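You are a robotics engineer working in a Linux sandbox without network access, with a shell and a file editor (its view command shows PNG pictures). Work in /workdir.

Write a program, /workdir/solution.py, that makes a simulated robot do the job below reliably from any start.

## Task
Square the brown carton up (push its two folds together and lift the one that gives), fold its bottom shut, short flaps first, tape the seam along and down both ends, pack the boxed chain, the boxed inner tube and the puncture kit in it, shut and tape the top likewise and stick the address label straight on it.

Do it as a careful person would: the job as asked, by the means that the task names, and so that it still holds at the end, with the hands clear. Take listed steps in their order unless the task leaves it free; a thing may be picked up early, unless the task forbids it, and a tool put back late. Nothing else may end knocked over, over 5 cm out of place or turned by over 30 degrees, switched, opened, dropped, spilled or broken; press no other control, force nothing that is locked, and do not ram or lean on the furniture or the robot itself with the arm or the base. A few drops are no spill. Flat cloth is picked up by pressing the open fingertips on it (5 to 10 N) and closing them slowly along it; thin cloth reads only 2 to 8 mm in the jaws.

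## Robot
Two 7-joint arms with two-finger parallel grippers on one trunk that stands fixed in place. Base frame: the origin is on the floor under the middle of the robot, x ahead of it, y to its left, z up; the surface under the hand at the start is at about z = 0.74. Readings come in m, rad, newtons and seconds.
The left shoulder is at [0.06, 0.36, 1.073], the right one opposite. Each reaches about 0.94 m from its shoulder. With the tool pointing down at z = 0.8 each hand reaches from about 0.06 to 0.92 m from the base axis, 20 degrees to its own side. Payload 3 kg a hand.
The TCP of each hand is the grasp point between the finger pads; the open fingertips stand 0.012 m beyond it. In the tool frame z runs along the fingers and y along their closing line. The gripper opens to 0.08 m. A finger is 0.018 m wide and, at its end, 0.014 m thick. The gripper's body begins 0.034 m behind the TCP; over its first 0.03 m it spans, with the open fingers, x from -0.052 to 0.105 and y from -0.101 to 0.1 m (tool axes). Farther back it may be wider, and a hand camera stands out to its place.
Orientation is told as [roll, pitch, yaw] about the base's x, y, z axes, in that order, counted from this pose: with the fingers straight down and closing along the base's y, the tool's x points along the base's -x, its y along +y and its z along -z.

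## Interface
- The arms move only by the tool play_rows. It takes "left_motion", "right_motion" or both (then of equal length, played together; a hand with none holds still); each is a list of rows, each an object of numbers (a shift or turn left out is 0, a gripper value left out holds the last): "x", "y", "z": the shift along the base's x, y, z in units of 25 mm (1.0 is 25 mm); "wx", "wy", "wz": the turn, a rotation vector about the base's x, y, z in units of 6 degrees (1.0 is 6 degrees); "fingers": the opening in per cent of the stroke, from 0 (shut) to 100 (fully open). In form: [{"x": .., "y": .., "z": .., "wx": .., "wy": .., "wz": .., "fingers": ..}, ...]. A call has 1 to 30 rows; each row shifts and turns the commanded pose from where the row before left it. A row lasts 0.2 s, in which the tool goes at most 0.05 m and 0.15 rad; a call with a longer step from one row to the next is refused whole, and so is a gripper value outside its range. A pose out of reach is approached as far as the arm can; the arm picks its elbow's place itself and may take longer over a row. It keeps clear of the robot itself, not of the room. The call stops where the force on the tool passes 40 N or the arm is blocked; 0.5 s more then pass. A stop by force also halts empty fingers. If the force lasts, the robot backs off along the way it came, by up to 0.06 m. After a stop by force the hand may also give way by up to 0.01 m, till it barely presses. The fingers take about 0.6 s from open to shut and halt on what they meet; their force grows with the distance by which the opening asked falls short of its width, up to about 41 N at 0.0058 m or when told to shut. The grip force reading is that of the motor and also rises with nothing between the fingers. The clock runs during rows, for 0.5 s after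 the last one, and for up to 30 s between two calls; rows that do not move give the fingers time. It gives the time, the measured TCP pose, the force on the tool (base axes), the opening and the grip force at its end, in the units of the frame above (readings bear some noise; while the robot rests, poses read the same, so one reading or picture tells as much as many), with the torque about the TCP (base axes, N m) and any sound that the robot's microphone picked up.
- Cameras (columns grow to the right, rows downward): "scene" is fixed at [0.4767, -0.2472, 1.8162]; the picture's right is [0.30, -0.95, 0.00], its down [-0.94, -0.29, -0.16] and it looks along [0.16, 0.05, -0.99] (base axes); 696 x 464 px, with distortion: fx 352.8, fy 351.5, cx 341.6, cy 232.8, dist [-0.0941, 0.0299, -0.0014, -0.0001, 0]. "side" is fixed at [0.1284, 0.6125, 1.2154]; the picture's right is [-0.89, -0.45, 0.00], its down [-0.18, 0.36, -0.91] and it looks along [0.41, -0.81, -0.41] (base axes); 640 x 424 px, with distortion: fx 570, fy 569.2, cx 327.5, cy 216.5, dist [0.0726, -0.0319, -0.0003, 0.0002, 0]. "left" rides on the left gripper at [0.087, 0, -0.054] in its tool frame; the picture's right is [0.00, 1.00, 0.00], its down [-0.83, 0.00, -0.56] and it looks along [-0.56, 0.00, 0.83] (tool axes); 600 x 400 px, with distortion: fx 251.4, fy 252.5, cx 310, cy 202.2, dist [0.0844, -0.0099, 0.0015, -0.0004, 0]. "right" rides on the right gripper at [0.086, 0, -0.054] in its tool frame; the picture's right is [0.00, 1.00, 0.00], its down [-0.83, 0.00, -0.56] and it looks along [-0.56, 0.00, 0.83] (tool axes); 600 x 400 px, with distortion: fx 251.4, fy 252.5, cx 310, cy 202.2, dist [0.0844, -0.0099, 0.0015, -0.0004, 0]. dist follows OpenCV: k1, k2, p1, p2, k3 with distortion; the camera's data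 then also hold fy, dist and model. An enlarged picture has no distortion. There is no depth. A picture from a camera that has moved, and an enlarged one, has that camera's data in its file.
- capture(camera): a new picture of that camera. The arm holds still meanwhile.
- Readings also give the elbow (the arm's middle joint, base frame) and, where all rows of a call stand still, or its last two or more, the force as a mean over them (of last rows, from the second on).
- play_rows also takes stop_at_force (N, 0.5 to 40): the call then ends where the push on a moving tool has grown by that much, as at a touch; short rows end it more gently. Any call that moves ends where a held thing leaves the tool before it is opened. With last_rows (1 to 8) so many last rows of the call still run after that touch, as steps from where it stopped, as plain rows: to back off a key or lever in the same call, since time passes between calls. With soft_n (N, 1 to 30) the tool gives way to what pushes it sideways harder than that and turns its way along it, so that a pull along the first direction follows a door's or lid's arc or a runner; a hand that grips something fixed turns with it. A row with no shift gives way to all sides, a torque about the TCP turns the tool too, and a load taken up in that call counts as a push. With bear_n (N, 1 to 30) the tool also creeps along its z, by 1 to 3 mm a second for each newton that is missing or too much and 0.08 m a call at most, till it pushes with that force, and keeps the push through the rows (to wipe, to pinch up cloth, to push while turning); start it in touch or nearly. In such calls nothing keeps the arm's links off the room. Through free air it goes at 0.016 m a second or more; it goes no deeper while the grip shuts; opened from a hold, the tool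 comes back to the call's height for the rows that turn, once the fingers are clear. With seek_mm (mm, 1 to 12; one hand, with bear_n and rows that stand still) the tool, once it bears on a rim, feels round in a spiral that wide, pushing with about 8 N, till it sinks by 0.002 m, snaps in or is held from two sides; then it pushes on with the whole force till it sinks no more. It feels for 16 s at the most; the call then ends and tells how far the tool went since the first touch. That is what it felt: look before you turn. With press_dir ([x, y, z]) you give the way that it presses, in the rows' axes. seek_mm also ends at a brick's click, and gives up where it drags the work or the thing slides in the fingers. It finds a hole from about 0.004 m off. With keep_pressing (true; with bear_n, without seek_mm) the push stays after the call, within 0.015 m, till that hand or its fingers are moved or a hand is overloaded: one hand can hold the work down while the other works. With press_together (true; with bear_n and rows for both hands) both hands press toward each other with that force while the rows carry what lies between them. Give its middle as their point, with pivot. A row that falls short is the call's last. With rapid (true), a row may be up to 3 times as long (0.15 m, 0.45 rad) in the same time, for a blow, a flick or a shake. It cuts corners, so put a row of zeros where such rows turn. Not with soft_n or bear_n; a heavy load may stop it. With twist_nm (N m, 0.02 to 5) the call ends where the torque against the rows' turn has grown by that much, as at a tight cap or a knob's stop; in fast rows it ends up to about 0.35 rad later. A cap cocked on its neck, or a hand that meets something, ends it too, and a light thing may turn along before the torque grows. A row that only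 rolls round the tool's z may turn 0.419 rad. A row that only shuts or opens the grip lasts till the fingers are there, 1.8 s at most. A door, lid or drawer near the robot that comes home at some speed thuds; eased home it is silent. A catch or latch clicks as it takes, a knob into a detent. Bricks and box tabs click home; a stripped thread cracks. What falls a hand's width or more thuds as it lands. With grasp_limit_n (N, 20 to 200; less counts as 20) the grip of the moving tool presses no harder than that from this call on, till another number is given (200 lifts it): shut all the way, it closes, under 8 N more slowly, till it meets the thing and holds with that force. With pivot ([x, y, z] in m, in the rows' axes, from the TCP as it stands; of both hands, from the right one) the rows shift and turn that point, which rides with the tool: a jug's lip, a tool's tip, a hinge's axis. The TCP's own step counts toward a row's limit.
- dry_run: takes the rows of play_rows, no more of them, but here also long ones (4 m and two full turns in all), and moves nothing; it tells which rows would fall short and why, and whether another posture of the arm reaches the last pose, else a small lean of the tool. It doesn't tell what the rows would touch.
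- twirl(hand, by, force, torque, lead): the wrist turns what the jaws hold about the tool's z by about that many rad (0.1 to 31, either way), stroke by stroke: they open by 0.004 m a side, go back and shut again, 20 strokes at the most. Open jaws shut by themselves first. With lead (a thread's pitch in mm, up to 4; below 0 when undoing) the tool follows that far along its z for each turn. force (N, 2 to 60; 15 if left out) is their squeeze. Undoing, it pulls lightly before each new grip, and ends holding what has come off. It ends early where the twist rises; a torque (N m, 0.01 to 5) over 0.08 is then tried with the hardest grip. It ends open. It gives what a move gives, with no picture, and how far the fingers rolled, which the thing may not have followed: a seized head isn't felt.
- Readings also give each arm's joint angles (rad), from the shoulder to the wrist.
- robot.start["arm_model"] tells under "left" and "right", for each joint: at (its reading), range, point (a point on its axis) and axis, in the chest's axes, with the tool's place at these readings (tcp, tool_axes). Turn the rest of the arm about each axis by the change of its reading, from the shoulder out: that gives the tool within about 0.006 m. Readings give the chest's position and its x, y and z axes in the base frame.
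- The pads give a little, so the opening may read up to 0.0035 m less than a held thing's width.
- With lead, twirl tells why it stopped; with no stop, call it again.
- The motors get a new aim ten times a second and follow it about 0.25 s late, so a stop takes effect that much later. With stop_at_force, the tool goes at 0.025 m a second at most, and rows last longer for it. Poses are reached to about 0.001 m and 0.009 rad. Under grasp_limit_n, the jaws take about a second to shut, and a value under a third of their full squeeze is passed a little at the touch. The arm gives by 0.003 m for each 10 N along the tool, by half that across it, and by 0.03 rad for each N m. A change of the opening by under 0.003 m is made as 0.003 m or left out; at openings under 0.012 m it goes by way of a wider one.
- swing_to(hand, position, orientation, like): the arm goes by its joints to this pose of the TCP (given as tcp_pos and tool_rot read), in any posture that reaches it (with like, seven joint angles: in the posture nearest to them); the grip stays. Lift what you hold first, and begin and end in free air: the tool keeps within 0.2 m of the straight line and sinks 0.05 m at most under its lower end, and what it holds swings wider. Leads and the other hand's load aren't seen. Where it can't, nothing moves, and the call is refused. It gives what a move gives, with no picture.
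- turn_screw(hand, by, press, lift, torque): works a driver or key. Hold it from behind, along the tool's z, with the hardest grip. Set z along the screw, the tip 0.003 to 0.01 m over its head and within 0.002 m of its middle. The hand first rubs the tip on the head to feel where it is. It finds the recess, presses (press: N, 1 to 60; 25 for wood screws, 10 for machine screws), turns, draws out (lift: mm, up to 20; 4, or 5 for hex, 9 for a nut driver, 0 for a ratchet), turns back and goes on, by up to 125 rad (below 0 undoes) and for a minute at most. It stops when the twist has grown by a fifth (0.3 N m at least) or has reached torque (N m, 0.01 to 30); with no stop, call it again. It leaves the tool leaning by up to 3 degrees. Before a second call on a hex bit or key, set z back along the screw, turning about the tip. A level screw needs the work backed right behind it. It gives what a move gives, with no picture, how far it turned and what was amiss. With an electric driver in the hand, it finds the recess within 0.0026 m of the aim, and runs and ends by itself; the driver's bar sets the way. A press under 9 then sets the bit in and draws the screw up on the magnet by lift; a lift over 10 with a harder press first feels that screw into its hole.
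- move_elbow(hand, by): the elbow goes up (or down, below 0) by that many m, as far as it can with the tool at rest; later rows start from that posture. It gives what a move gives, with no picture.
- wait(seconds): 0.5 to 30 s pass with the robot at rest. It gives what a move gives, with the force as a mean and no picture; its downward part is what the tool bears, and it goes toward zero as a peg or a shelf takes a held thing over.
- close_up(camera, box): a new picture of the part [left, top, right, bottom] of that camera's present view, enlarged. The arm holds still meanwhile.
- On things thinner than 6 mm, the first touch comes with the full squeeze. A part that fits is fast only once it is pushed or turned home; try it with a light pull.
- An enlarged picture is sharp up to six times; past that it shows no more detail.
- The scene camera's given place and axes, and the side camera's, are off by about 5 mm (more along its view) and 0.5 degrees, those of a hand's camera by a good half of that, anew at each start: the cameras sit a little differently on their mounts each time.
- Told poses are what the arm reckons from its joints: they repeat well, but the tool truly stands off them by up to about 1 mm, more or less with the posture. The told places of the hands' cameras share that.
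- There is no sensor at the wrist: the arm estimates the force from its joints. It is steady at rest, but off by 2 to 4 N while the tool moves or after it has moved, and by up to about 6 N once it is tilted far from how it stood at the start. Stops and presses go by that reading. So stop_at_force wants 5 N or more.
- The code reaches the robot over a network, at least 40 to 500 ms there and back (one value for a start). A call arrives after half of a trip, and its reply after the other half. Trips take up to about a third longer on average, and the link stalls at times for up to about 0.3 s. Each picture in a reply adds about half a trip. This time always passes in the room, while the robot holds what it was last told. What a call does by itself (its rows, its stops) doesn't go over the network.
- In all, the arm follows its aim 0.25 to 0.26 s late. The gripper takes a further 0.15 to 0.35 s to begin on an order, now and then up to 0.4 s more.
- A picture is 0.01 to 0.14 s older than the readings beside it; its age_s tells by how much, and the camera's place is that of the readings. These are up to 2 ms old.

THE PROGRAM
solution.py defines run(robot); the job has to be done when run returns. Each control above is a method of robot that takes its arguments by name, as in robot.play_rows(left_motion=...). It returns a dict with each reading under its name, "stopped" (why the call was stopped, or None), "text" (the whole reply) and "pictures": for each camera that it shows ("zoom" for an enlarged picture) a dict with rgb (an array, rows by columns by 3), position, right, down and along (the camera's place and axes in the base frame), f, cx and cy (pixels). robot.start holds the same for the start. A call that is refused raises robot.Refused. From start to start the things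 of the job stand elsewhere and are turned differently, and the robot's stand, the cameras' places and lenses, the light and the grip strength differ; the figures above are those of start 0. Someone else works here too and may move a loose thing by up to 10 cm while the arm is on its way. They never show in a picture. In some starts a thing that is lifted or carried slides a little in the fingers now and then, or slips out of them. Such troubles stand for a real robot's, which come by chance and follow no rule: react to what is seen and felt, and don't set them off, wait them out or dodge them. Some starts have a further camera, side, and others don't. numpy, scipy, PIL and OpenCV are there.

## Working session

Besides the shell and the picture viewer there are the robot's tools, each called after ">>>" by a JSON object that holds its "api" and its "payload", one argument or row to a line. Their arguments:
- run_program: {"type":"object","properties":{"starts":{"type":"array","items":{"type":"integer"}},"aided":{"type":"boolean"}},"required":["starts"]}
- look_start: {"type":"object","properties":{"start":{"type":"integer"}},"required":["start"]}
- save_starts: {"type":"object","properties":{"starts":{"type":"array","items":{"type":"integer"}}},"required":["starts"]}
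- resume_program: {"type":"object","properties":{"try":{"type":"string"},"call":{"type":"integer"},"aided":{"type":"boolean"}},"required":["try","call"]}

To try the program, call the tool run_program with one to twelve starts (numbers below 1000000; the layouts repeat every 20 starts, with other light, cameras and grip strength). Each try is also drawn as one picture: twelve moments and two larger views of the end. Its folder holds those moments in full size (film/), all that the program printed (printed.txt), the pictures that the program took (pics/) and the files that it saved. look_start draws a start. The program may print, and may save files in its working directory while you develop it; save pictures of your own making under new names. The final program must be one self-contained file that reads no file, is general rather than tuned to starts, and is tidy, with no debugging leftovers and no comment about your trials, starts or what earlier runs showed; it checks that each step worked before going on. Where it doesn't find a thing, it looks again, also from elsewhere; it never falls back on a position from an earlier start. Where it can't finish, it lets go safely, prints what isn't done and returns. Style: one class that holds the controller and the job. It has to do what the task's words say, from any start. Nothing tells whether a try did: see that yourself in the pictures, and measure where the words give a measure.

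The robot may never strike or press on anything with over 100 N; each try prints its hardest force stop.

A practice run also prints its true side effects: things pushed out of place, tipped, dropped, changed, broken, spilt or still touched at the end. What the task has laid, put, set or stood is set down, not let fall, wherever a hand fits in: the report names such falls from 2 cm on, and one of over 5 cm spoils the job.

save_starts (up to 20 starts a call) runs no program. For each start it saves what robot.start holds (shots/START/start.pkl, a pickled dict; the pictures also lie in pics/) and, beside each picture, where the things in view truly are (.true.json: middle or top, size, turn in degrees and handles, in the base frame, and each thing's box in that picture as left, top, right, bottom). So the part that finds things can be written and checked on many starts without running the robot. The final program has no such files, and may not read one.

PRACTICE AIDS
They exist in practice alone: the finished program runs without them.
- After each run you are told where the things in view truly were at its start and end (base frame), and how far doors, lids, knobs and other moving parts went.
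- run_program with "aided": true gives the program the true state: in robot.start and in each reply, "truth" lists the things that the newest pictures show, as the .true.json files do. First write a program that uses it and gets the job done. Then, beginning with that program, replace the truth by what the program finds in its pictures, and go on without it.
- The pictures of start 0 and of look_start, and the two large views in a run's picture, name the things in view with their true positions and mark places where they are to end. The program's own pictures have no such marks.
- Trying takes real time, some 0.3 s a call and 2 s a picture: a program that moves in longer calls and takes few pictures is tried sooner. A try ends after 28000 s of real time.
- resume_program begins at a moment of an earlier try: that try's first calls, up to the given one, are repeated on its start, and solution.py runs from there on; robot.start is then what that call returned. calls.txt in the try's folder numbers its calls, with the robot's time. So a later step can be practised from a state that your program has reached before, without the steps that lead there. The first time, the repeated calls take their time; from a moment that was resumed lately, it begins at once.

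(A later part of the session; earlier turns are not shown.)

>>> {"api": "run_program", "payload": {
  "starts": [20,37,35,29,24,31,23,25,28,22],
  "aided": true
}}

```text
start 20: the program ran to its end; ended at 893 s after 368 calls; force stops 0; side effects: none; picture: runs/070_start20/film.png
truly, at the start (base frame, m): brown carton middle [0.511, -0.184, 0.742], turned -100.0 degrees; boxed chain middle [0.505, 0.109, 0.757], turned -4.0 degrees; brown carton inside top [0.472, -0.177, 0.819], turned -100.0 degrees; boxed inner tube middle [0.51, 0.189, 0.766], turned -4.0 degrees; puncture kit middle [0.499, 0.03, 0.756], turned -4.0 degrees; address label middle [0.719, -0.411, 0.815], turned -76.0 degrees; order tray middle [0.505, 0.109, 0.747], turned -94.0 degrees; folded orange t-shirt middle [0.76, 0.207, 0.771], turned -89.0 degrees; brown carton back wall middle [0.484, -0.331, 0.751], turned to 178.0 degrees (shut 90.0, open 0.0); brown carton right wall middle [0.478, -0.366, 0.744], turned to 2.0 degrees (shut 90.0, open 0.0); brown carton right top flap middle [0.556, -0.38, 0.744], turned to -0.0 degrees (shut 90.0, open 0.0); folded orange t-shirt middle [0.768, 0.212, 0.75], turned -91.0 degrees; brown carton back top flap middle [0.567, -0.346, 0.751], turned to 0.0 degrees (shut 90.0, open 0.0); brown carton right bottom flap middle [0.399, -0.352, 0.744], turned to -0.0 degrees (shut 90.0, open 0.0); brown carton back bottom flap middle [0.402, -0.316, 0.751], turned to 0.0 degrees (shut 90.0, open 0.0); red tape gun middle [0.461, -0.561, 0.769], turned -88.0 degrees
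truly, at the end (base frame, m): brown carton middle [0.687, -0.124, 0.787], turned -28.0 degrees; boxed chain middle [0.653, -0.192, 0.801], turned 62.0 degrees; brown carton inside top [0.651, -0.192, 0.748], turned -28.0 degrees; boxed inner tube middle [0.656, -0.193, 0.766], turned -118.0 degrees; puncture kit middle [0.593, -0.162, 0.759], turned 61.0 degrees; address label middle [0.637, -0.225, 0.835], turned -118.0 degrees; red tape gun middle [0.461, -0.568, 0.769], turned -88.0 degrees; order tray middle [0.505, 0.109, 0.747], turned -94.0 degrees
truly, parts that move: brown carton back wall turns from 90 (shut) to 0 (open) degrees: 178 at the start, 45 to 178 on the way, 91.7 at the end; brown carton right wall turns from 90 (shut) to 0 (open) degrees: 2 at the start, 2 to 135 on the way, 88.3 at the end; brown carton right top flap turns from 90 (shut) to 0 (open) degrees: -0 at the start, -0.5 to 130.7 on the way, 90 at the end; brown carton back top flap turns from 90 (shut) to 0 (open) degrees: 0 at the start, -132.5 to 90.3 on the way, 90.2 at the end; brown carton right bottom flap turns from 90 (shut) to 0 (open) degrees: -0 at the start, -0 to 149.4 on the way, 89.7 at the end; brown carton back bottom flap turns from 90 (shut) to 0 (open) degrees: 0 at the start, -1.8 to 90.3 on the way, 90 at the end; brown carton front top flap turns from 90 (shut) to 0 (open) degrees: 0 at the start, -132.4 to 90.3 on the way, 90.3 at the end; brown carton left top flap turns from 90 (shut) to 0 (open) degrees: 0 at the start, -0.2 to 131.9 on the way, 90 at the end
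The carton is packed, taped and labelled.

start 37: the program ran to its end; ended at 1019 s after 405 calls; force stops 0; side effects: none; picture: runs/070_start37/film.png
truly, at the start (base frame, m): brown carton middle [0.673, -0.154, 0.742], turned -85.0 degrees; boxed chain middle [0.64, 0.183, 0.757], turned 1.0 degrees; brown carton inside top [0.633, -0.158, 0.818], turned -85.0 degrees; boxed inner tube middle [0.638, 0.263, 0.766], turned 1.0 degrees; puncture kit middle [0.642, 0.103, 0.756], turned 1.0 degrees; address label middle [0.84, -0.352, 0.815], turned -84.0 degrees; order tray middle [0.64, 0.183, 0.747], turned -89.0 degrees; brown carton back bottom flap middle [0.602, -0.311, 0.751], turned to 0.0 degrees (shut 90.0, open 0.0); brown carton front bottom flap middle [0.589, -0.162, 0.742], turned to 0.0 degrees (shut 90.0, open 0.0); brown carton left bottom flap middle [0.59, -0.126, 0.748], turned to 0.0 degrees (shut 90.0, open 0.0); brown carton right bottom flap middle [0.609, -0.345, 0.744], turned to -0.0 degrees (shut 90.0, open 0.0); brown carton back wall middle [0.686, -0.303, 0.751], turned to 178.0 degrees (shut 90.0, open 0.0); brown carton left wall middle [0.669, -0.119, 0.748], turned to 2.0 degrees (shut 90.0, open 0.0); brown carton right wall middle [0.689, -0.339, 0.744], turned to 2.0 degrees (shut 90.0, open 0.0); folded orange t-shirt middle [0.91, 0.258, 0.771], turned -89.0 degrees; brown carton back top flap middle [0.769, -0.296, 0.751], turned to 0.0 degrees (shut 90.0, open 0.0)
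truly, at the end (base frame, m): brown carton middle [0.636, -0.037, 0.787], turned -15.0 degrees; boxed chain middle [0.622, -0.112, 0.801], turned -105.0 degrees; brown carton inside top [0.616, -0.111, 0.748], turned -15.0 degrees; boxed inner tube middle [0.622, -0.112, 0.766], turned -106.0 degrees; puncture kit middle [0.551, -0.098, 0.759], turned -104.0 degrees; address label middle [0.611, -0.146, 0.835], turned -105.0 degrees; red tape gun middle [0.633, -0.578, 0.769], turned -87.0 degrees
truly, parts that move: brown carton back bottom flap turns from 90 (shut) to 0 (open) degrees: 0 at the start, -1.9 to 90.3 on the way, 90 at the end; brown carton front bottom flap turns from 90 (shut) to 0 (open) degrees: 0 at the start, 0 to 90.3 on the way, 90 at the end; brown carton left bottom flap turns from 90 (shut) to 0 (open) degrees: 0 at the start, 0 to 148.6 on the way, 89.7 at the end; brown carton right bottom flap turns from 90 (shut) to 0 (open) degrees: -0 at the start, -0 to 150.9 on the way, 89.7 at the end; brown carton back wall turns from 90 (shut) to 0 (open) degrees: 178 at the start, 45 to 178 on the way, 91.7 at the end; brown carton left wall turns from 90 (shut) to 0 (open) degrees: 2 at the start, 2 to 135 on the way, 88.3 at the end; brown carton right wall turns from 90 (shut) to 0 (open) degrees: 2 at the start, 2 to 135 on the way, 88.3 at the end; brown carton back top flap turns from 90 (shut) to 0 (open) degrees: 0 at the start, -131.2 to 90.3 on the way, 90.2 at the end
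The carton is packed, taped and labelled.

start 35: the program ran to its end; ended at 979 s after 358 calls; force stops 0; side effects: none; picture: runs/070_start35/film.png
truly, at the start (base frame, m): brown carton middle [0.56, -0.155, 0.742], turned -90.0 degrees; boxed chain middle [0.555, 0.12, 0.757], turned 0.0 degrees; brown carton inside top [0.52, -0.155, 0.818], turned -90.0 degrees; boxed inner tube middle [0.555, 0.2, 0.766], turned 0.0 degrees; puncture kit middle [0.555, 0.04, 0.756], turned 0.0 degrees; address label middle [0.754, -0.43, 0.815], turned -90.0 degrees; brown carton back bottom flap middle [0.476, -0.305, 0.751], turned to 0.0 degrees (shut 90.0, open 0.0); brown carton back wall middle [0.56, -0.305, 0.751], turned to 178.0 degrees (shut 90.0, open 0.0); brown carton right bottom flap middle [0.48, -0.34, 0.744], turned to -0.0 degrees (shut 90.0, open 0.0); brown carton right wall middle [0.56, -0.34, 0.744], turned to 2.0 degrees (shut 90.0, open 0.0); order tray middle [0.555, 0.12, 0.747], turned -90.0 degrees; brown carton front bottom flap middle [0.476, -0.155, 0.742], turned to 0.0 degrees (shut 90.0, open 0.0); folded orange t-shirt middle [0.81, 0.207, 0.771], turned -89.0 degrees; brown carton left bottom flap middle [0.48, -0.12, 0.748], turned to 0.0 degrees (shut 90.0, open 0.0); brown carton back top flap middle [0.644, -0.305, 0.751], turned to 0.0 degrees (shut 90.0, open 0.0); brown carton left wall middle [0.56, -0.12, 0.748], turned to 2.0 degrees (shut 90.0, open 0.0)
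truly, at the end (base frame, m): brown carton middle [0.69, -0.15, 0.787], turned -26.0 degrees; boxed chain middle [0.657, -0.22, 0.801], turned 64.0 degrees; brown carton inside top [0.656, -0.219, 0.748], turned -26.0 degrees; boxed inner tube middle [0.66, -0.221, 0.766], turned -116.0 degrees; puncture kit middle [0.596, -0.19, 0.759], turned 63.0 degrees; address label middle [0.639, -0.249, 0.835], turned -116.0 degrees; red tape gun middle [0.536, -0.615, 0.769], turned -90.0 degrees
truly, parts that move: brown carton back bottom flap turns from 90 (shut) to 0 (open) degrees: 0 at the start, -1.8 to 90.1 on the way, 90 at the end; brown carton back wall turns from 90 (shut) to 0 (open) degrees: 178 at the start, 45 to 178 on the way, 91 at the end; brown carton right bottom flap turns from 90 (shut) to 0 (open) degrees: -0 at the start, -0 to 151 on the way, 89.7 at the end; brown carton right wall turns from 90 (shut) to 0 (open) degrees: 2 at the start, 2 to 135 on the way, 89 at the end; brown carton front bottom flap turns from 90 (shut) to 0 (open) degrees: 0 at the start, 0 to 90.3 on the way, 90 at the end; brown carton left bottom flap turns from 90 (shut) to 0 (open) degrees: 0 at the start, 0 to 147.4 on the way, 89.7 at the end; brown carton back top flap turns from 90 (shut) to 0 (open) degrees: 0 at the start, -131.1 to 90.3 on the way, 90.2 at the end; brown carton left wall turns from 90 (shut) to 0 (open) degrees: 2 at the start, 2 to 135 on the way, 89 at the end
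The carton is packed, taped and labelled.

start 29: the program ran to its end; ended at 1209 s after 551 calls; force stops 0; side effects: none; picture: runs/070_start29/film.png
truly, at the start (base frame, m): brown carton middle [0.471, -0.064, 0.742], turned -90.0 degrees; boxed chain middle [0.463, 0.204, 0.757], turned 2.0 degrees; brown carton inside top [0.431, -0.063, 0.818], turned -90.0 degrees; boxed inner tube middle [0.461, 0.284, 0.766], turned 2.0 degrees; puncture kit middle [0.466, 0.124, 0.756], turned 2.0 degrees; address label middle [0.669, -0.331, 0.815], turned -116.0 degrees; brown carton back wall middle [0.47, -0.214, 0.751], turned to 178.0 degrees (shut 90.0, open 0.0); brown carton back bottom flap middle [0.386, -0.213, 0.751], turned to 0.0 degrees (shut 90.0, open 0.0); order tray middle [0.463, 0.204, 0.747], turned -88.0 degrees; brown carton back top flap middle [0.554, -0.214, 0.751], turned to 0.0 degrees (shut 90.0, open 0.0); brown carton left top flap middle [0.551, -0.029, 0.748], turned to 0.0 degrees (shut 90.0, open 0.0); brown carton left wall middle [0.471, -0.029, 0.748], turned to 2.0 degrees (shut 90.0, open 0.0); brown carton front bottom flap middle [0.387, -0.063, 0.742], turned to 0.0 degrees (shut 90.0, open 0.0); folded orange t-shirt middle [0.71, 0.307, 0.771], turned -89.0 degrees; brown carton front top flap middle [0.555, -0.064, 0.742], turned to 0.0 degrees (shut 90.0, open 0.0); brown carton left bottom flap middle [0.391, -0.028, 0.748], turned to 0.0 degrees (shut 90.0, open 0.0)
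truly, at the end (base frame, m): brown carton middle [0.63, -0.051, 0.787], turned -25.0 degrees; boxed chain middle [0.605, -0.123, 0.801], turned -116.0 degrees; brown carton inside top [0.598, -0.12, 0.748], turned -25.0 degrees; boxed inner tube middle [0.599, -0.119, 0.766], turned -116.0 degrees; puncture kit middle [0.533, -0.092, 0.759], turned 64.0 degrees; address label middle [0.669, -0.331, 0.815], turned -116.0 degrees; order tray middle [0.463, 0.204, 0.747], turned -88.0 degrees
truly, parts that move: brown carton back wall turns from 90 (shut) to 0 (open) degrees: 178 at the start, 45 to 178 on the way, 91.7 at the end; brown carton back bottom flap turns from 90 (shut) to 0 (open) degrees: 0 at the start, -1.9 to 90.4 on the way, 90 at the end; brown carton back top flap turns from 90 (shut) to 0 (open) degrees: 0 at the start, -131.7 to 90.3 on the way, 37.1 at the end; brown carton left top flap turns from 90 (shut) to 0 (open) degrees: 0 at the start, 0 to 133 on the way, 87.7 at the end; brown carton left wall turns from 90 (shut) to 0 (open) degrees: 2 at the start, 2 to 135 on the way, 88.3 at the end; brown carton front bottom flap turns from 90 (shut) to 0 (open) degrees: 0 at the start, 0 to 90.3 on the way, 90 at the end; brown carton front top flap turns from 90 (shut) to 0 (open) degrees: 0 at the start, -130.2 to 89.8 on the way, 37.6 at the end; brown carton left bottom flap turns from 90 (shut) to 0 (open) degrees: 0 at the start, 0 to 149.2 on the way, 89.7 at the end
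Not done, since the tape gun is not to be seen: put the tape gun aside.
Stopped, since the tape gun is not to be seen. Not done: tape the top; put the tape gun back; stick the label on.

start 24: the program ran to its end; ended at 877 s after 369 calls; force stops 0; side effects: none; picture: runs/070_start24/film.png
truly, at the start (base frame, m): brown carton middle [0.554, -0.121, 0.742], turned -102.0 degrees; boxed chain middle [0.528, 0.162, 0.757], turned -2.0 degrees; brown carton inside top [0.515, -0.113, 0.819], turned -102.0 degrees; boxed inner tube middle [0.531, 0.242, 0.766], turned -2.0 degrees; puncture kit middle [0.525, 0.082, 0.756], turned -2.0 degrees; address label middle [0.757, -0.346, 0.815], turned -91.0 degrees; brown carton back bottom flap middle [0.44, -0.25, 0.751], turned to 0.0 degrees (shut 90.0, open 0.0); brown carton back wall middle [0.521, -0.267, 0.751], turned to 178.0 degrees (shut 90.0, open 0.0); brown carton right bottom flap middle [0.436, -0.285, 0.744], turned to 0.0 degrees (shut 90.0, open 0.0); brown carton right wall middle [0.514, -0.302, 0.744], turned to 2.0 degrees (shut 90.0, open 0.0); brown carton back top flap middle [0.603, -0.285, 0.751], turned to 0.0 degrees (shut 90.0, open 0.0); brown carton right top flap middle [0.592, -0.319, 0.744], turned to -0.0 degrees (shut 90.0, open 0.0); brown carton front bottom flap middle [0.472, -0.103, 0.742], turned to 0.0 degrees (shut 90.0, open 0.0); order tray middle [0.528, 0.162, 0.747], turned -92.0 degrees; brown carton left bottom flap middle [0.483, -0.07, 0.749], turned to 0.0 degrees (shut 90.0, open 0.0); brown carton left wall middle [0.561, -0.087, 0.749], turned to 2.0 degrees (shut 90.0, open 0.0)
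truly, at the end (base frame, m): brown carton middle [0.683, -0.082, 0.787], turned -20.0 degrees; boxed chain middle [0.661, -0.154, 0.801], turned 71.0 degrees; brown carton inside top [0.657, -0.154, 0.748], turned -20.0 degrees; boxed inner tube middle [0.66, -0.156, 0.766], turned -109.0 degrees; puncture kit middle [0.593, -0.13, 0.759], turned 70.0 degrees; address label middle [0.651, -0.19, 0.835], turned -111.0 degrees; red tape gun middle [0.556, -0.539, 0.769], turned -86.0 degrees; order tray middle [0.528, 0.162, 0.747], turned -92.0 degrees
truly, parts that move: brown carton back bottom flap turns from 90 (shut) to 0 (open) degrees: 0 at the start, -1.9 to 90.4 on the way, 90 at the end; brown carton back wall turns from 90 (shut) to 0 (open) degrees: 178 at the start, 45 to 178 on the way, 91.1 at the end; brown carton right bottom flap turns from 90 (shut) to 0 (open) degrees: 0 at the start, 0 to 151.1 on the way, 89.7 at the end; brown carton right wall turns from 90 (shut) to 0 (open) degrees: 2 at the start, 2 to 135 on the way, 88.9 at the end; brown carton back top flap turns from 90 (shut) to 0 (open) degrees: 0 at the start, -131.6 to 90.3 on the way, 90.2 at the end; brown carton right top flap turns from 90 (shut) to 0 (open) degrees: -0 at the start, -0.4 to 132.4 on the way, 90 at the end; brown carton front bottom flap turns from 90 (shut) to 0 (open) degrees: 0 at the start, 0 to 90.4 on the way, 90 at the end; brown carton left bottom flap turns from 90 (shut) to 0 (open) degrees: 0 at the start, 0 to 150.9 on the way, 89.7 at the end
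The carton is packed, taped and labelled.

start 31: the program ran to its end; ended at 1039 s after 402 calls; force stops 0; side effects: none; picture: runs/070_start31/film.png
truly, at the start (base frame, m): brown carton middle [0.583, -0.038, 0.742], turned -109.0 degrees; boxed chain middle [0.551, 0.284, 0.757], turned 5.0 degrees; brown carton inside top [0.545, -0.025, 0.818], turned -109.0 degrees; boxed inner tube middle [0.544, 0.363, 0.766], turned 5.0 degrees; puncture kit middle [0.558, 0.204, 0.756], turned 5.0 degrees; address label middle [0.775, -0.292, 0.815], turned -81.0 degrees; brown carton back wall middle [0.535, -0.18, 0.751], turned to 178.0 degrees (shut 90.0, open 0.0); brown carton back bottom flap middle [0.455, -0.153, 0.751], turned to 0.0 degrees (shut 90.0, open 0.0); brown carton right bottom flap middle [0.448, -0.188, 0.744], turned to -0.0 degrees (shut 90.0, open 0.0); brown carton back top flap middle [0.614, -0.207, 0.751], turned to 0.0 degrees (shut 90.0, open 0.0); order tray middle [0.551, 0.284, 0.747], turned -85.0 degrees; brown carton front bottom flap middle [0.503, -0.011, 0.742], turned to 0.0 degrees (shut 90.0, open 0.0); brown carton left wall middle [0.594, -0.005, 0.748], turned to 2.0 degrees (shut 90.0, open 0.0); brown carton front top flap middle [0.662, -0.065, 0.742], turned to 0.0 degrees (shut 90.0, open 0.0); brown carton left bottom flap middle [0.518, 0.021, 0.748], turned to 0.0 degrees (shut 90.0, open 0.0); brown carton left top flap middle [0.67, -0.03, 0.748], turned to 0.0 degrees (shut 90.0, open 0.0)
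truly, at the end (base frame, m): brown carton middle [0.621, -0.03, 0.787], turned -13.0 degrees; boxed chain middle [0.612, -0.107, 0.801], turned -103.0 degrees; brown carton inside top [0.605, -0.105, 0.748], turned -13.0 degrees; boxed inner tube middle [0.611, -0.107, 0.766], turned -104.0 degrees; puncture kit middle [0.536, -0.093, 0.759], turned -103.0 degrees; address label middle [0.605, -0.143, 0.835], turned -103.0 degrees; red tape gun middle [0.532, -0.483, 0.769], turned -90.0 degrees; order tray middle [0.551, 0.284, 0.747], turned -85.0 degrees
truly, parts that move: brown carton back wall turns from 90 (shut) to 0 (open) degrees: 178 at the start, 45 to 178 on the way, 91.7 at the end; brown carton back bottom flap turns from 90 (shut) to 0 (open) degrees: 0 at the start, -1.9 to 90.3 on the way, 90 at the end; brown carton right bottom flap turns from 90 (shut) to 0 (open) degrees: -0 at the start, -0 to 149.6 on the way, 89.7 at the end; brown carton back top flap turns from 90 (shut) to 0 (open) degrees: 0 at the start, -133.3 to 90.3 on the way, 90.1 at the end; brown carton front bottom flap turns from 90 (shut) to 0 (open) degrees: 0 at the start, 0 to 90.3 on the way, 90 at the end; brown carton left wall turns from 90 (shut) to 0 (open) degrees: 2 at the start, 2 to 135 on the way, 88.3 at the end; brown carton front top flap turns from 90 (shut) to 0 (open) degrees: 0 at the start, -132.2 to 90.3 on the way, 90.3 at the end; brown carton left bottom flap turns from 90 (shut) to 0 (open) degrees: 0 at the start, 0 to 147.3 on the way, 89.7 at the end
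The carton is packed, taped and labelled.

start 23: the program ran to its end; ended at 979 s after 408 calls; force stops 0; side effects: none; picture: runs/070_start23/film.png
truly, at the start (base frame, m): brown carton middle [0.578, -0.07, 0.742], turned -63.0 degrees; boxed chain middle [0.609, 0.219, 0.757], turned -3.0 degrees; brown carton inside top [0.543, -0.088, 0.819], turned -63.0 degrees; boxed inner tube middle [0.614, 0.299, 0.766], turned -3.0 degrees; puncture kit middle [0.604, 0.14, 0.756], turned -3.0 degrees; address label middle [0.807, -0.313, 0.815], turned -96.0 degrees; brown carton back bottom flap middle [0.573, -0.242, 0.751], turned to 0.3 degrees (shut 90.0, open 0.0); brown carton front bottom flap middle [0.504, -0.108, 0.742], turned to 0.0 degrees (shut 90.0, open 0.0); brown carton back wall middle [0.647, -0.203, 0.751], turned to 178.0 degrees (shut 90.0, open 0.0); brown carton left bottom flap middle [0.491, -0.075, 0.749], turned to 0.0 degrees (shut 90.0, open 0.0); brown carton left wall middle [0.562, -0.039, 0.749], turned to 2.0 degrees (shut 90.0, open 0.0); order tray middle [0.609, 0.219, 0.747], turned -93.0 degrees; brown carton back top flap middle [0.721, -0.164, 0.751], turned to 0.0 degrees (shut 90.0, open 0.0); brown carton front top flap middle [0.653, -0.031, 0.742], turned to 0.0 degrees (shut 90.0, open 0.0); brown carton left top flap middle [0.633, -0.002, 0.749], turned to 0.0 degrees (shut 90.0, open 0.0); red tape gun middle [0.61, -0.499, 0.769], turned -91.0 degrees
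truly, at the end (base frame, m): brown carton middle [0.611, -0.055, 0.787], turned -8.0 degrees; boxed chain middle [0.607, -0.13, 0.801], turned -98.0 degrees; brown carton inside top [0.601, -0.132, 0.748], turned -8.0 degrees; boxed inner tube middle [0.609, -0.131, 0.766], turned -98.0 degrees; puncture kit middle [0.536, -0.123, 0.759], turned -98.0 degrees; address label middle [0.593, -0.166, 0.835], turned -96.0 degrees; red tape gun middle [0.609, -0.497, 0.769], turned -91.0 degrees; order tray middle [0.609, 0.219, 0.747], turned -93.0 degrees
truly, parts that move: brown carton back bottom flap turns from 90 (shut) to 0 (open) degrees: 0.3 at the start, -1.9 to 90.2 on the way, 90 at the end; brown carton front bottom flap turns from 90 (shut) to 0 (open) degrees: 0 at the start, 0 to 90.2 on the way, 90 at the end; brown carton back wall turns from 90 (shut) to 0 (open) degrees: 178 at the start, 45 to 178 on the way, 92.1 at the end; brown carton left bottom flap turns from 90 (shut) to 0 (open) degrees: 0 at the start, 0 to 149.2 on the way, 89.7 at the end; brown carton left wall turns from 90 (shut) to 0 (open) degrees: 2 at the start, 2 to 135 on the way, 87.9 at the end; brown carton back top flap turns from 90 (shut) to 0 (open) degrees: 0 at the start, -131.8 to 90.3 on the way, 90.2 at the end; brown carton front top flap turns from 90 (shut) to 0 (open) degrees: 0 at the start, -131.3 to 90.3 on the way, 90.3 at the end; brown carton left top flap turns from 90 (shut) to 0 (open) degrees: 0 at the start, 0 to 128.7 on the way, 90 at the end
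The carton is packed, taped and labelled.

start 25: the program ran to its end; ended at 978 s after 395 calls; force stops 0; side effects: none; picture: runs/070_start25/film.png
truly, at the start (base frame, m): brown carton middle [0.452, -0.155, 0.742], turned -108.0 degrees; boxed chain middle [0.447, 0.173, 0.757], turned 6.0 degrees; brown carton inside top [0.414, -0.142, 0.818], turned -108.0 degrees; boxed inner tube middle [0.439, 0.253, 0.766], turned 6.0 degrees; puncture kit middle [0.455, 0.094, 0.756], turned 6.0 degrees; address label middle [0.68, -0.368, 0.815], turned -79.0 degrees; label feeder middle [0.705, -0.364, 0.777], turned -79.0 degrees; brown carton back top flap middle [0.486, -0.323, 0.751], turned to 0.0 degrees (shut 90.0, open 0.0); brown carton front top flap middle [0.532, -0.18, 0.742], turned to 0.0 degrees (shut 90.0, open 0.0); brown carton left top flap middle [0.538, -0.145, 0.748], turned to 0.0 degrees (shut 90.0, open 0.0); brown carton back wall middle [0.406, -0.297, 0.751], turned to 178.0 degrees (shut 90.0, open 0.0); folded orange t-shirt middle [0.71, 0.257, 0.771], turned -89.0 degrees; brown carton left wall middle [0.462, -0.121, 0.748], turned to 2.0 degrees (shut 90.0, open 0.0); order tray middle [0.447, 0.173, 0.747], turned -84.0 degrees; folded orange t-shirt middle [0.718, 0.262, 0.75], turned -91.0 degrees; carton leaflet middle [0.968, -0.212, 0.873], turned -93.0 degrees
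truly, at the end (base frame, m): brown carton middle [0.649, -0.075, 0.787], turned -28.0 degrees; boxed chain middle [0.618, -0.144, 0.801], turned -119.0 degrees; brown carton inside top [0.613, -0.142, 0.748], turned -28.0 degrees; boxed inner tube middle [0.616, -0.143, 0.766], turned -118.0 degrees; puncture kit middle [0.552, -0.111, 0.759], turned 60.0 degrees; address label middle [0.597, -0.175, 0.835], turned -118.0 degrees; red tape gun middle [0.408, -0.566, 0.769], turned -86.0 degrees; order tray middle [0.447, 0.173, 0.747], turned -84.0 degrees
truly, parts that move: brown carton back top flap turns from 90 (shut) to 0 (open) degrees: 0 at the start, -130.9 to 90.2 on the way, 90.1 at the end; brown carton front top flap turns from 90 (shut) to 0 (open) degrees: 0 at the start, -130.5 to 90.3 on the way, 90.2 at the end; brown carton left top flap turns from 90 (shut) to 0 (open) degrees: 0 at the start, 0 to 128.6 on the way, 89.9 at the end; brown carton back wall turns from 90 (shut) to 0 (open) degrees: 178 at the start, 45 to 178 on the way, 91.7 at the end; brown carton left wall turns from 90 (shut) to 0 (open) degrees: 2 at the start, 2 to 135 on the way, 88.3 at the end; brown carton back bottom flap turns from 90 (shut) to 0 (open) degrees: 0 at the start, -2 to 90.3 on the way, 90 at the end; brown carton right top flap turns from 90 (shut) to 0 (open) degrees: -0 at the start, -0.1 to 129.2 on the way, 89.9 at the end; brown carton right wall turns from 90 (shut) to 0 (open) degrees: 2 at the start, 2 to 135 on the way, 88.3 at the end
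The carton is packed, taped and labelled.

start 28: the program ran to its end; ended at 942 s after 394 calls; force stops 0; side effects: none; picture: runs/070_start28/film.png
truly, at the start (base frame, m): brown carton middle [0.529, -0.005, 0.742], turned -89.0 degrees; boxed chain middle [0.534, 0.283, 0.757], turned -4.0 degrees; brown carton inside top [0.489, -0.006, 0.818], turned -89.0 degrees; boxed inner tube middle [0.539, 0.363, 0.766], turned -4.0 degrees; puncture kit middle [0.529, 0.203, 0.756], turned -4.0 degrees; address label middle [0.744, -0.236, 0.815], turned -99.0 degrees; brown carton back top flap middle [0.615, -0.153, 0.751], turned to 0.0 degrees (shut 90.0, open 0.0); brown carton back wall middle [0.532, -0.155, 0.751], turned to 178.0 degrees (shut 90.0, open 0.0); brown carton right top flap middle [0.612, -0.188, 0.744], turned to -0.0 degrees (shut 90.0, open 0.0); brown carton right wall middle [0.532, -0.19, 0.744], turned to 2.0 degrees (shut 90.0, open 0.0); brown carton front top flap middle [0.613, -0.003, 0.742], turned to 0.0 degrees (shut 90.0, open 0.0); order tray middle [0.534, 0.283, 0.747], turned -94.0 degrees; brown carton back bottom flap middle [0.448, -0.156, 0.751], turned to 0.0 degrees (shut 90.0, open 0.0); brown carton left top flap middle [0.608, 0.032, 0.748], turned to 0.0 degrees (shut 90.0, open 0.0); label feeder middle [0.77, -0.24, 0.777], turned -99.0 degrees; brown carton left wall middle [0.528, 0.03, 0.748], turned to 2.0 degrees (shut 90.0, open 0.0)
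truly, at the end (base frame, m): brown carton middle [0.646, 0.024, 0.787], turned -21.0 degrees; boxed chain middle [0.62, -0.05, 0.801], turned -111.0 degrees; brown carton inside top [0.619, -0.048, 0.748], turned -21.0 degrees; boxed inner tube middle [0.621, -0.05, 0.766], turned -111.0 degrees; puncture kit middle [0.553, -0.029, 0.759], turned -111.0 degrees; address label middle [0.609, -0.082, 0.835], turned -110.0 degrees; red tape gun middle [0.506, -0.474, 0.769], turned -93.0 degrees; order tray middle [0.534, 0.283, 0.747], turned -94.0 degrees
truly, parts that move: brown carton back top flap turns from 90 (shut) to 0 (open) degrees: 0 at the start, -130.8 to 90.3 on the way, 90.2 at the end; brown carton back wall turns from 90 (shut) to 0 (open) degrees: 178 at the start, 45 to 178 on the way, 91.3 at the end; brown carton right top flap turns from 90 (shut) to 0 (open) degrees: -0 at the start, -0.3 to 131.4 on the way, 90 at the end; brown carton right wall turns from 90 (shut) to 0 (open) degrees: 2 at the start, 2 to 135 on the way, 88.7 at the end; brown carton front top flap turns from 90 (shut) to 0 (open) degrees: 0 at the start, -131.6 to 90.3 on the way, 90.3 at the end; brown carton back bottom flap turns from 90 (shut) to 0 (open) degrees: 0 at the start, -1.9 to 90.3 on the way, 90 at the end; brown carton left top flap turns from 90 (shut) to 0 (open) degrees: 0 at the start, 0 to 130.8 on the way, 90 at the end; brown carton left wall turns from 90 (shut) to 0 (open) degrees: 2 at the start, 2 to 135 on the way, 88.7 at the end
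The carton is packed, taped and labelled.

start 22: the program ran to its end; ended at 813 s after 346 calls; force stops 0; side effects: none; picture: runs/070_start22/film.png
truly, at the start (base frame, m): brown carton middle [0.521, -0.076, 0.742], turned -94.0 degrees; boxed chain middle [0.548, 0.21, 0.757], turned 1.0 degrees; brown carton inside top [0.482, -0.073, 0.818], turned -94.0 degrees; boxed inner tube middle [0.546, 0.29, 0.766], turned 1.0 degrees; puncture kit middle [0.55, 0.13, 0.756], turned 1.0 degrees; address label middle [0.744, -0.35, 0.815], turned -66.0 degrees; order tray middle [0.548, 0.21, 0.747], turned -89.0 degrees; folded orange t-shirt middle [0.81, 0.307, 0.771], turned -89.0 degrees; folded orange t-shirt middle [0.818, 0.312, 0.75], turned -91.0 degrees; brown carton right top flap middle [0.588, -0.266, 0.744], turned to -0.0 degrees (shut 90.0, open 0.0); brown carton back top flap middle [0.594, -0.231, 0.751], turned to 0.0 degrees (shut 90.0, open 0.0); brown carton back wall middle [0.511, -0.225, 0.751], turned to 178.0 degrees (shut 90.0, open 0.0); brown carton right wall middle [0.508, -0.26, 0.744], turned to 2.0 degrees (shut 90.0, open 0.0); brown carton left top flap middle [0.604, -0.046, 0.748], turned to 0.0 degrees (shut 90.0, open 0.0); brown carton left wall middle [0.524, -0.041, 0.748], turned to 2.0 degrees (shut 90.0, open 0.0); label feeder middle [0.768, -0.339, 0.777], turned -66.0 degrees
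truly, at the end (base frame, m): brown carton middle [0.649, -0.089, 0.787], turned -15.0 degrees; boxed chain middle [0.633, -0.163, 0.801], turned -105.0 degrees; brown carton inside top [0.629, -0.163, 0.748], turned -15.0 degrees; boxed inner tube middle [0.633, -0.164, 0.766], turned -106.0 degrees; puncture kit middle [0.564, -0.147, 0.759], turned 75.0 degrees; address label middle [0.618, -0.2, 0.835], turned -105.0 degrees; red tape gun middle [0.54, -0.525, 0.769], turned -72.0 degrees; order tray middle [0.548, 0.21, 0.747], turned -89.0 degrees
truly, parts that move: brown carton right top flap turns from 90 (shut) to 0 (open) degrees: -0 at the start, -0.5 to 132.9 on the way, 89.8 at the end; brown carton back top flap turns from 90 (shut) to 0 (open) degrees: 0 at the start, -131.6 to 90.3 on the way, 90.1 at the end; brown carton back wall turns from 90 (shut) to 0 (open) degrees: 178 at the start, 45 to 178 on the way, 91.7 at the end; brown carton right wall turns from 90 (shut) to 0 (open) degrees: 2 at the start, 2 to 135 on the way, 88.3 at the end; brown carton left top flap turns from 90 (shut) to 0 (open) degrees: 0 at the start, 0 to 128.4 on the way, 89.8 at the end; brown carton left wall turns from 90 (shut) to 0 (open) degrees: 2 at the start, 2 to 135 on the way, 88.3 at the end; brown carton right bottom flap turns from 90 (shut) to 0 (open) degrees: -0 at the start, -0 to 150.3 on the way, 89.7 at the end; brown carton left bottom flap turns from 90 (shut) to 0 (open) degrees: 0 at the start, 0 to 148.2 on the way, 89.7 at the end
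The carton is packed, taped and labelled.
```

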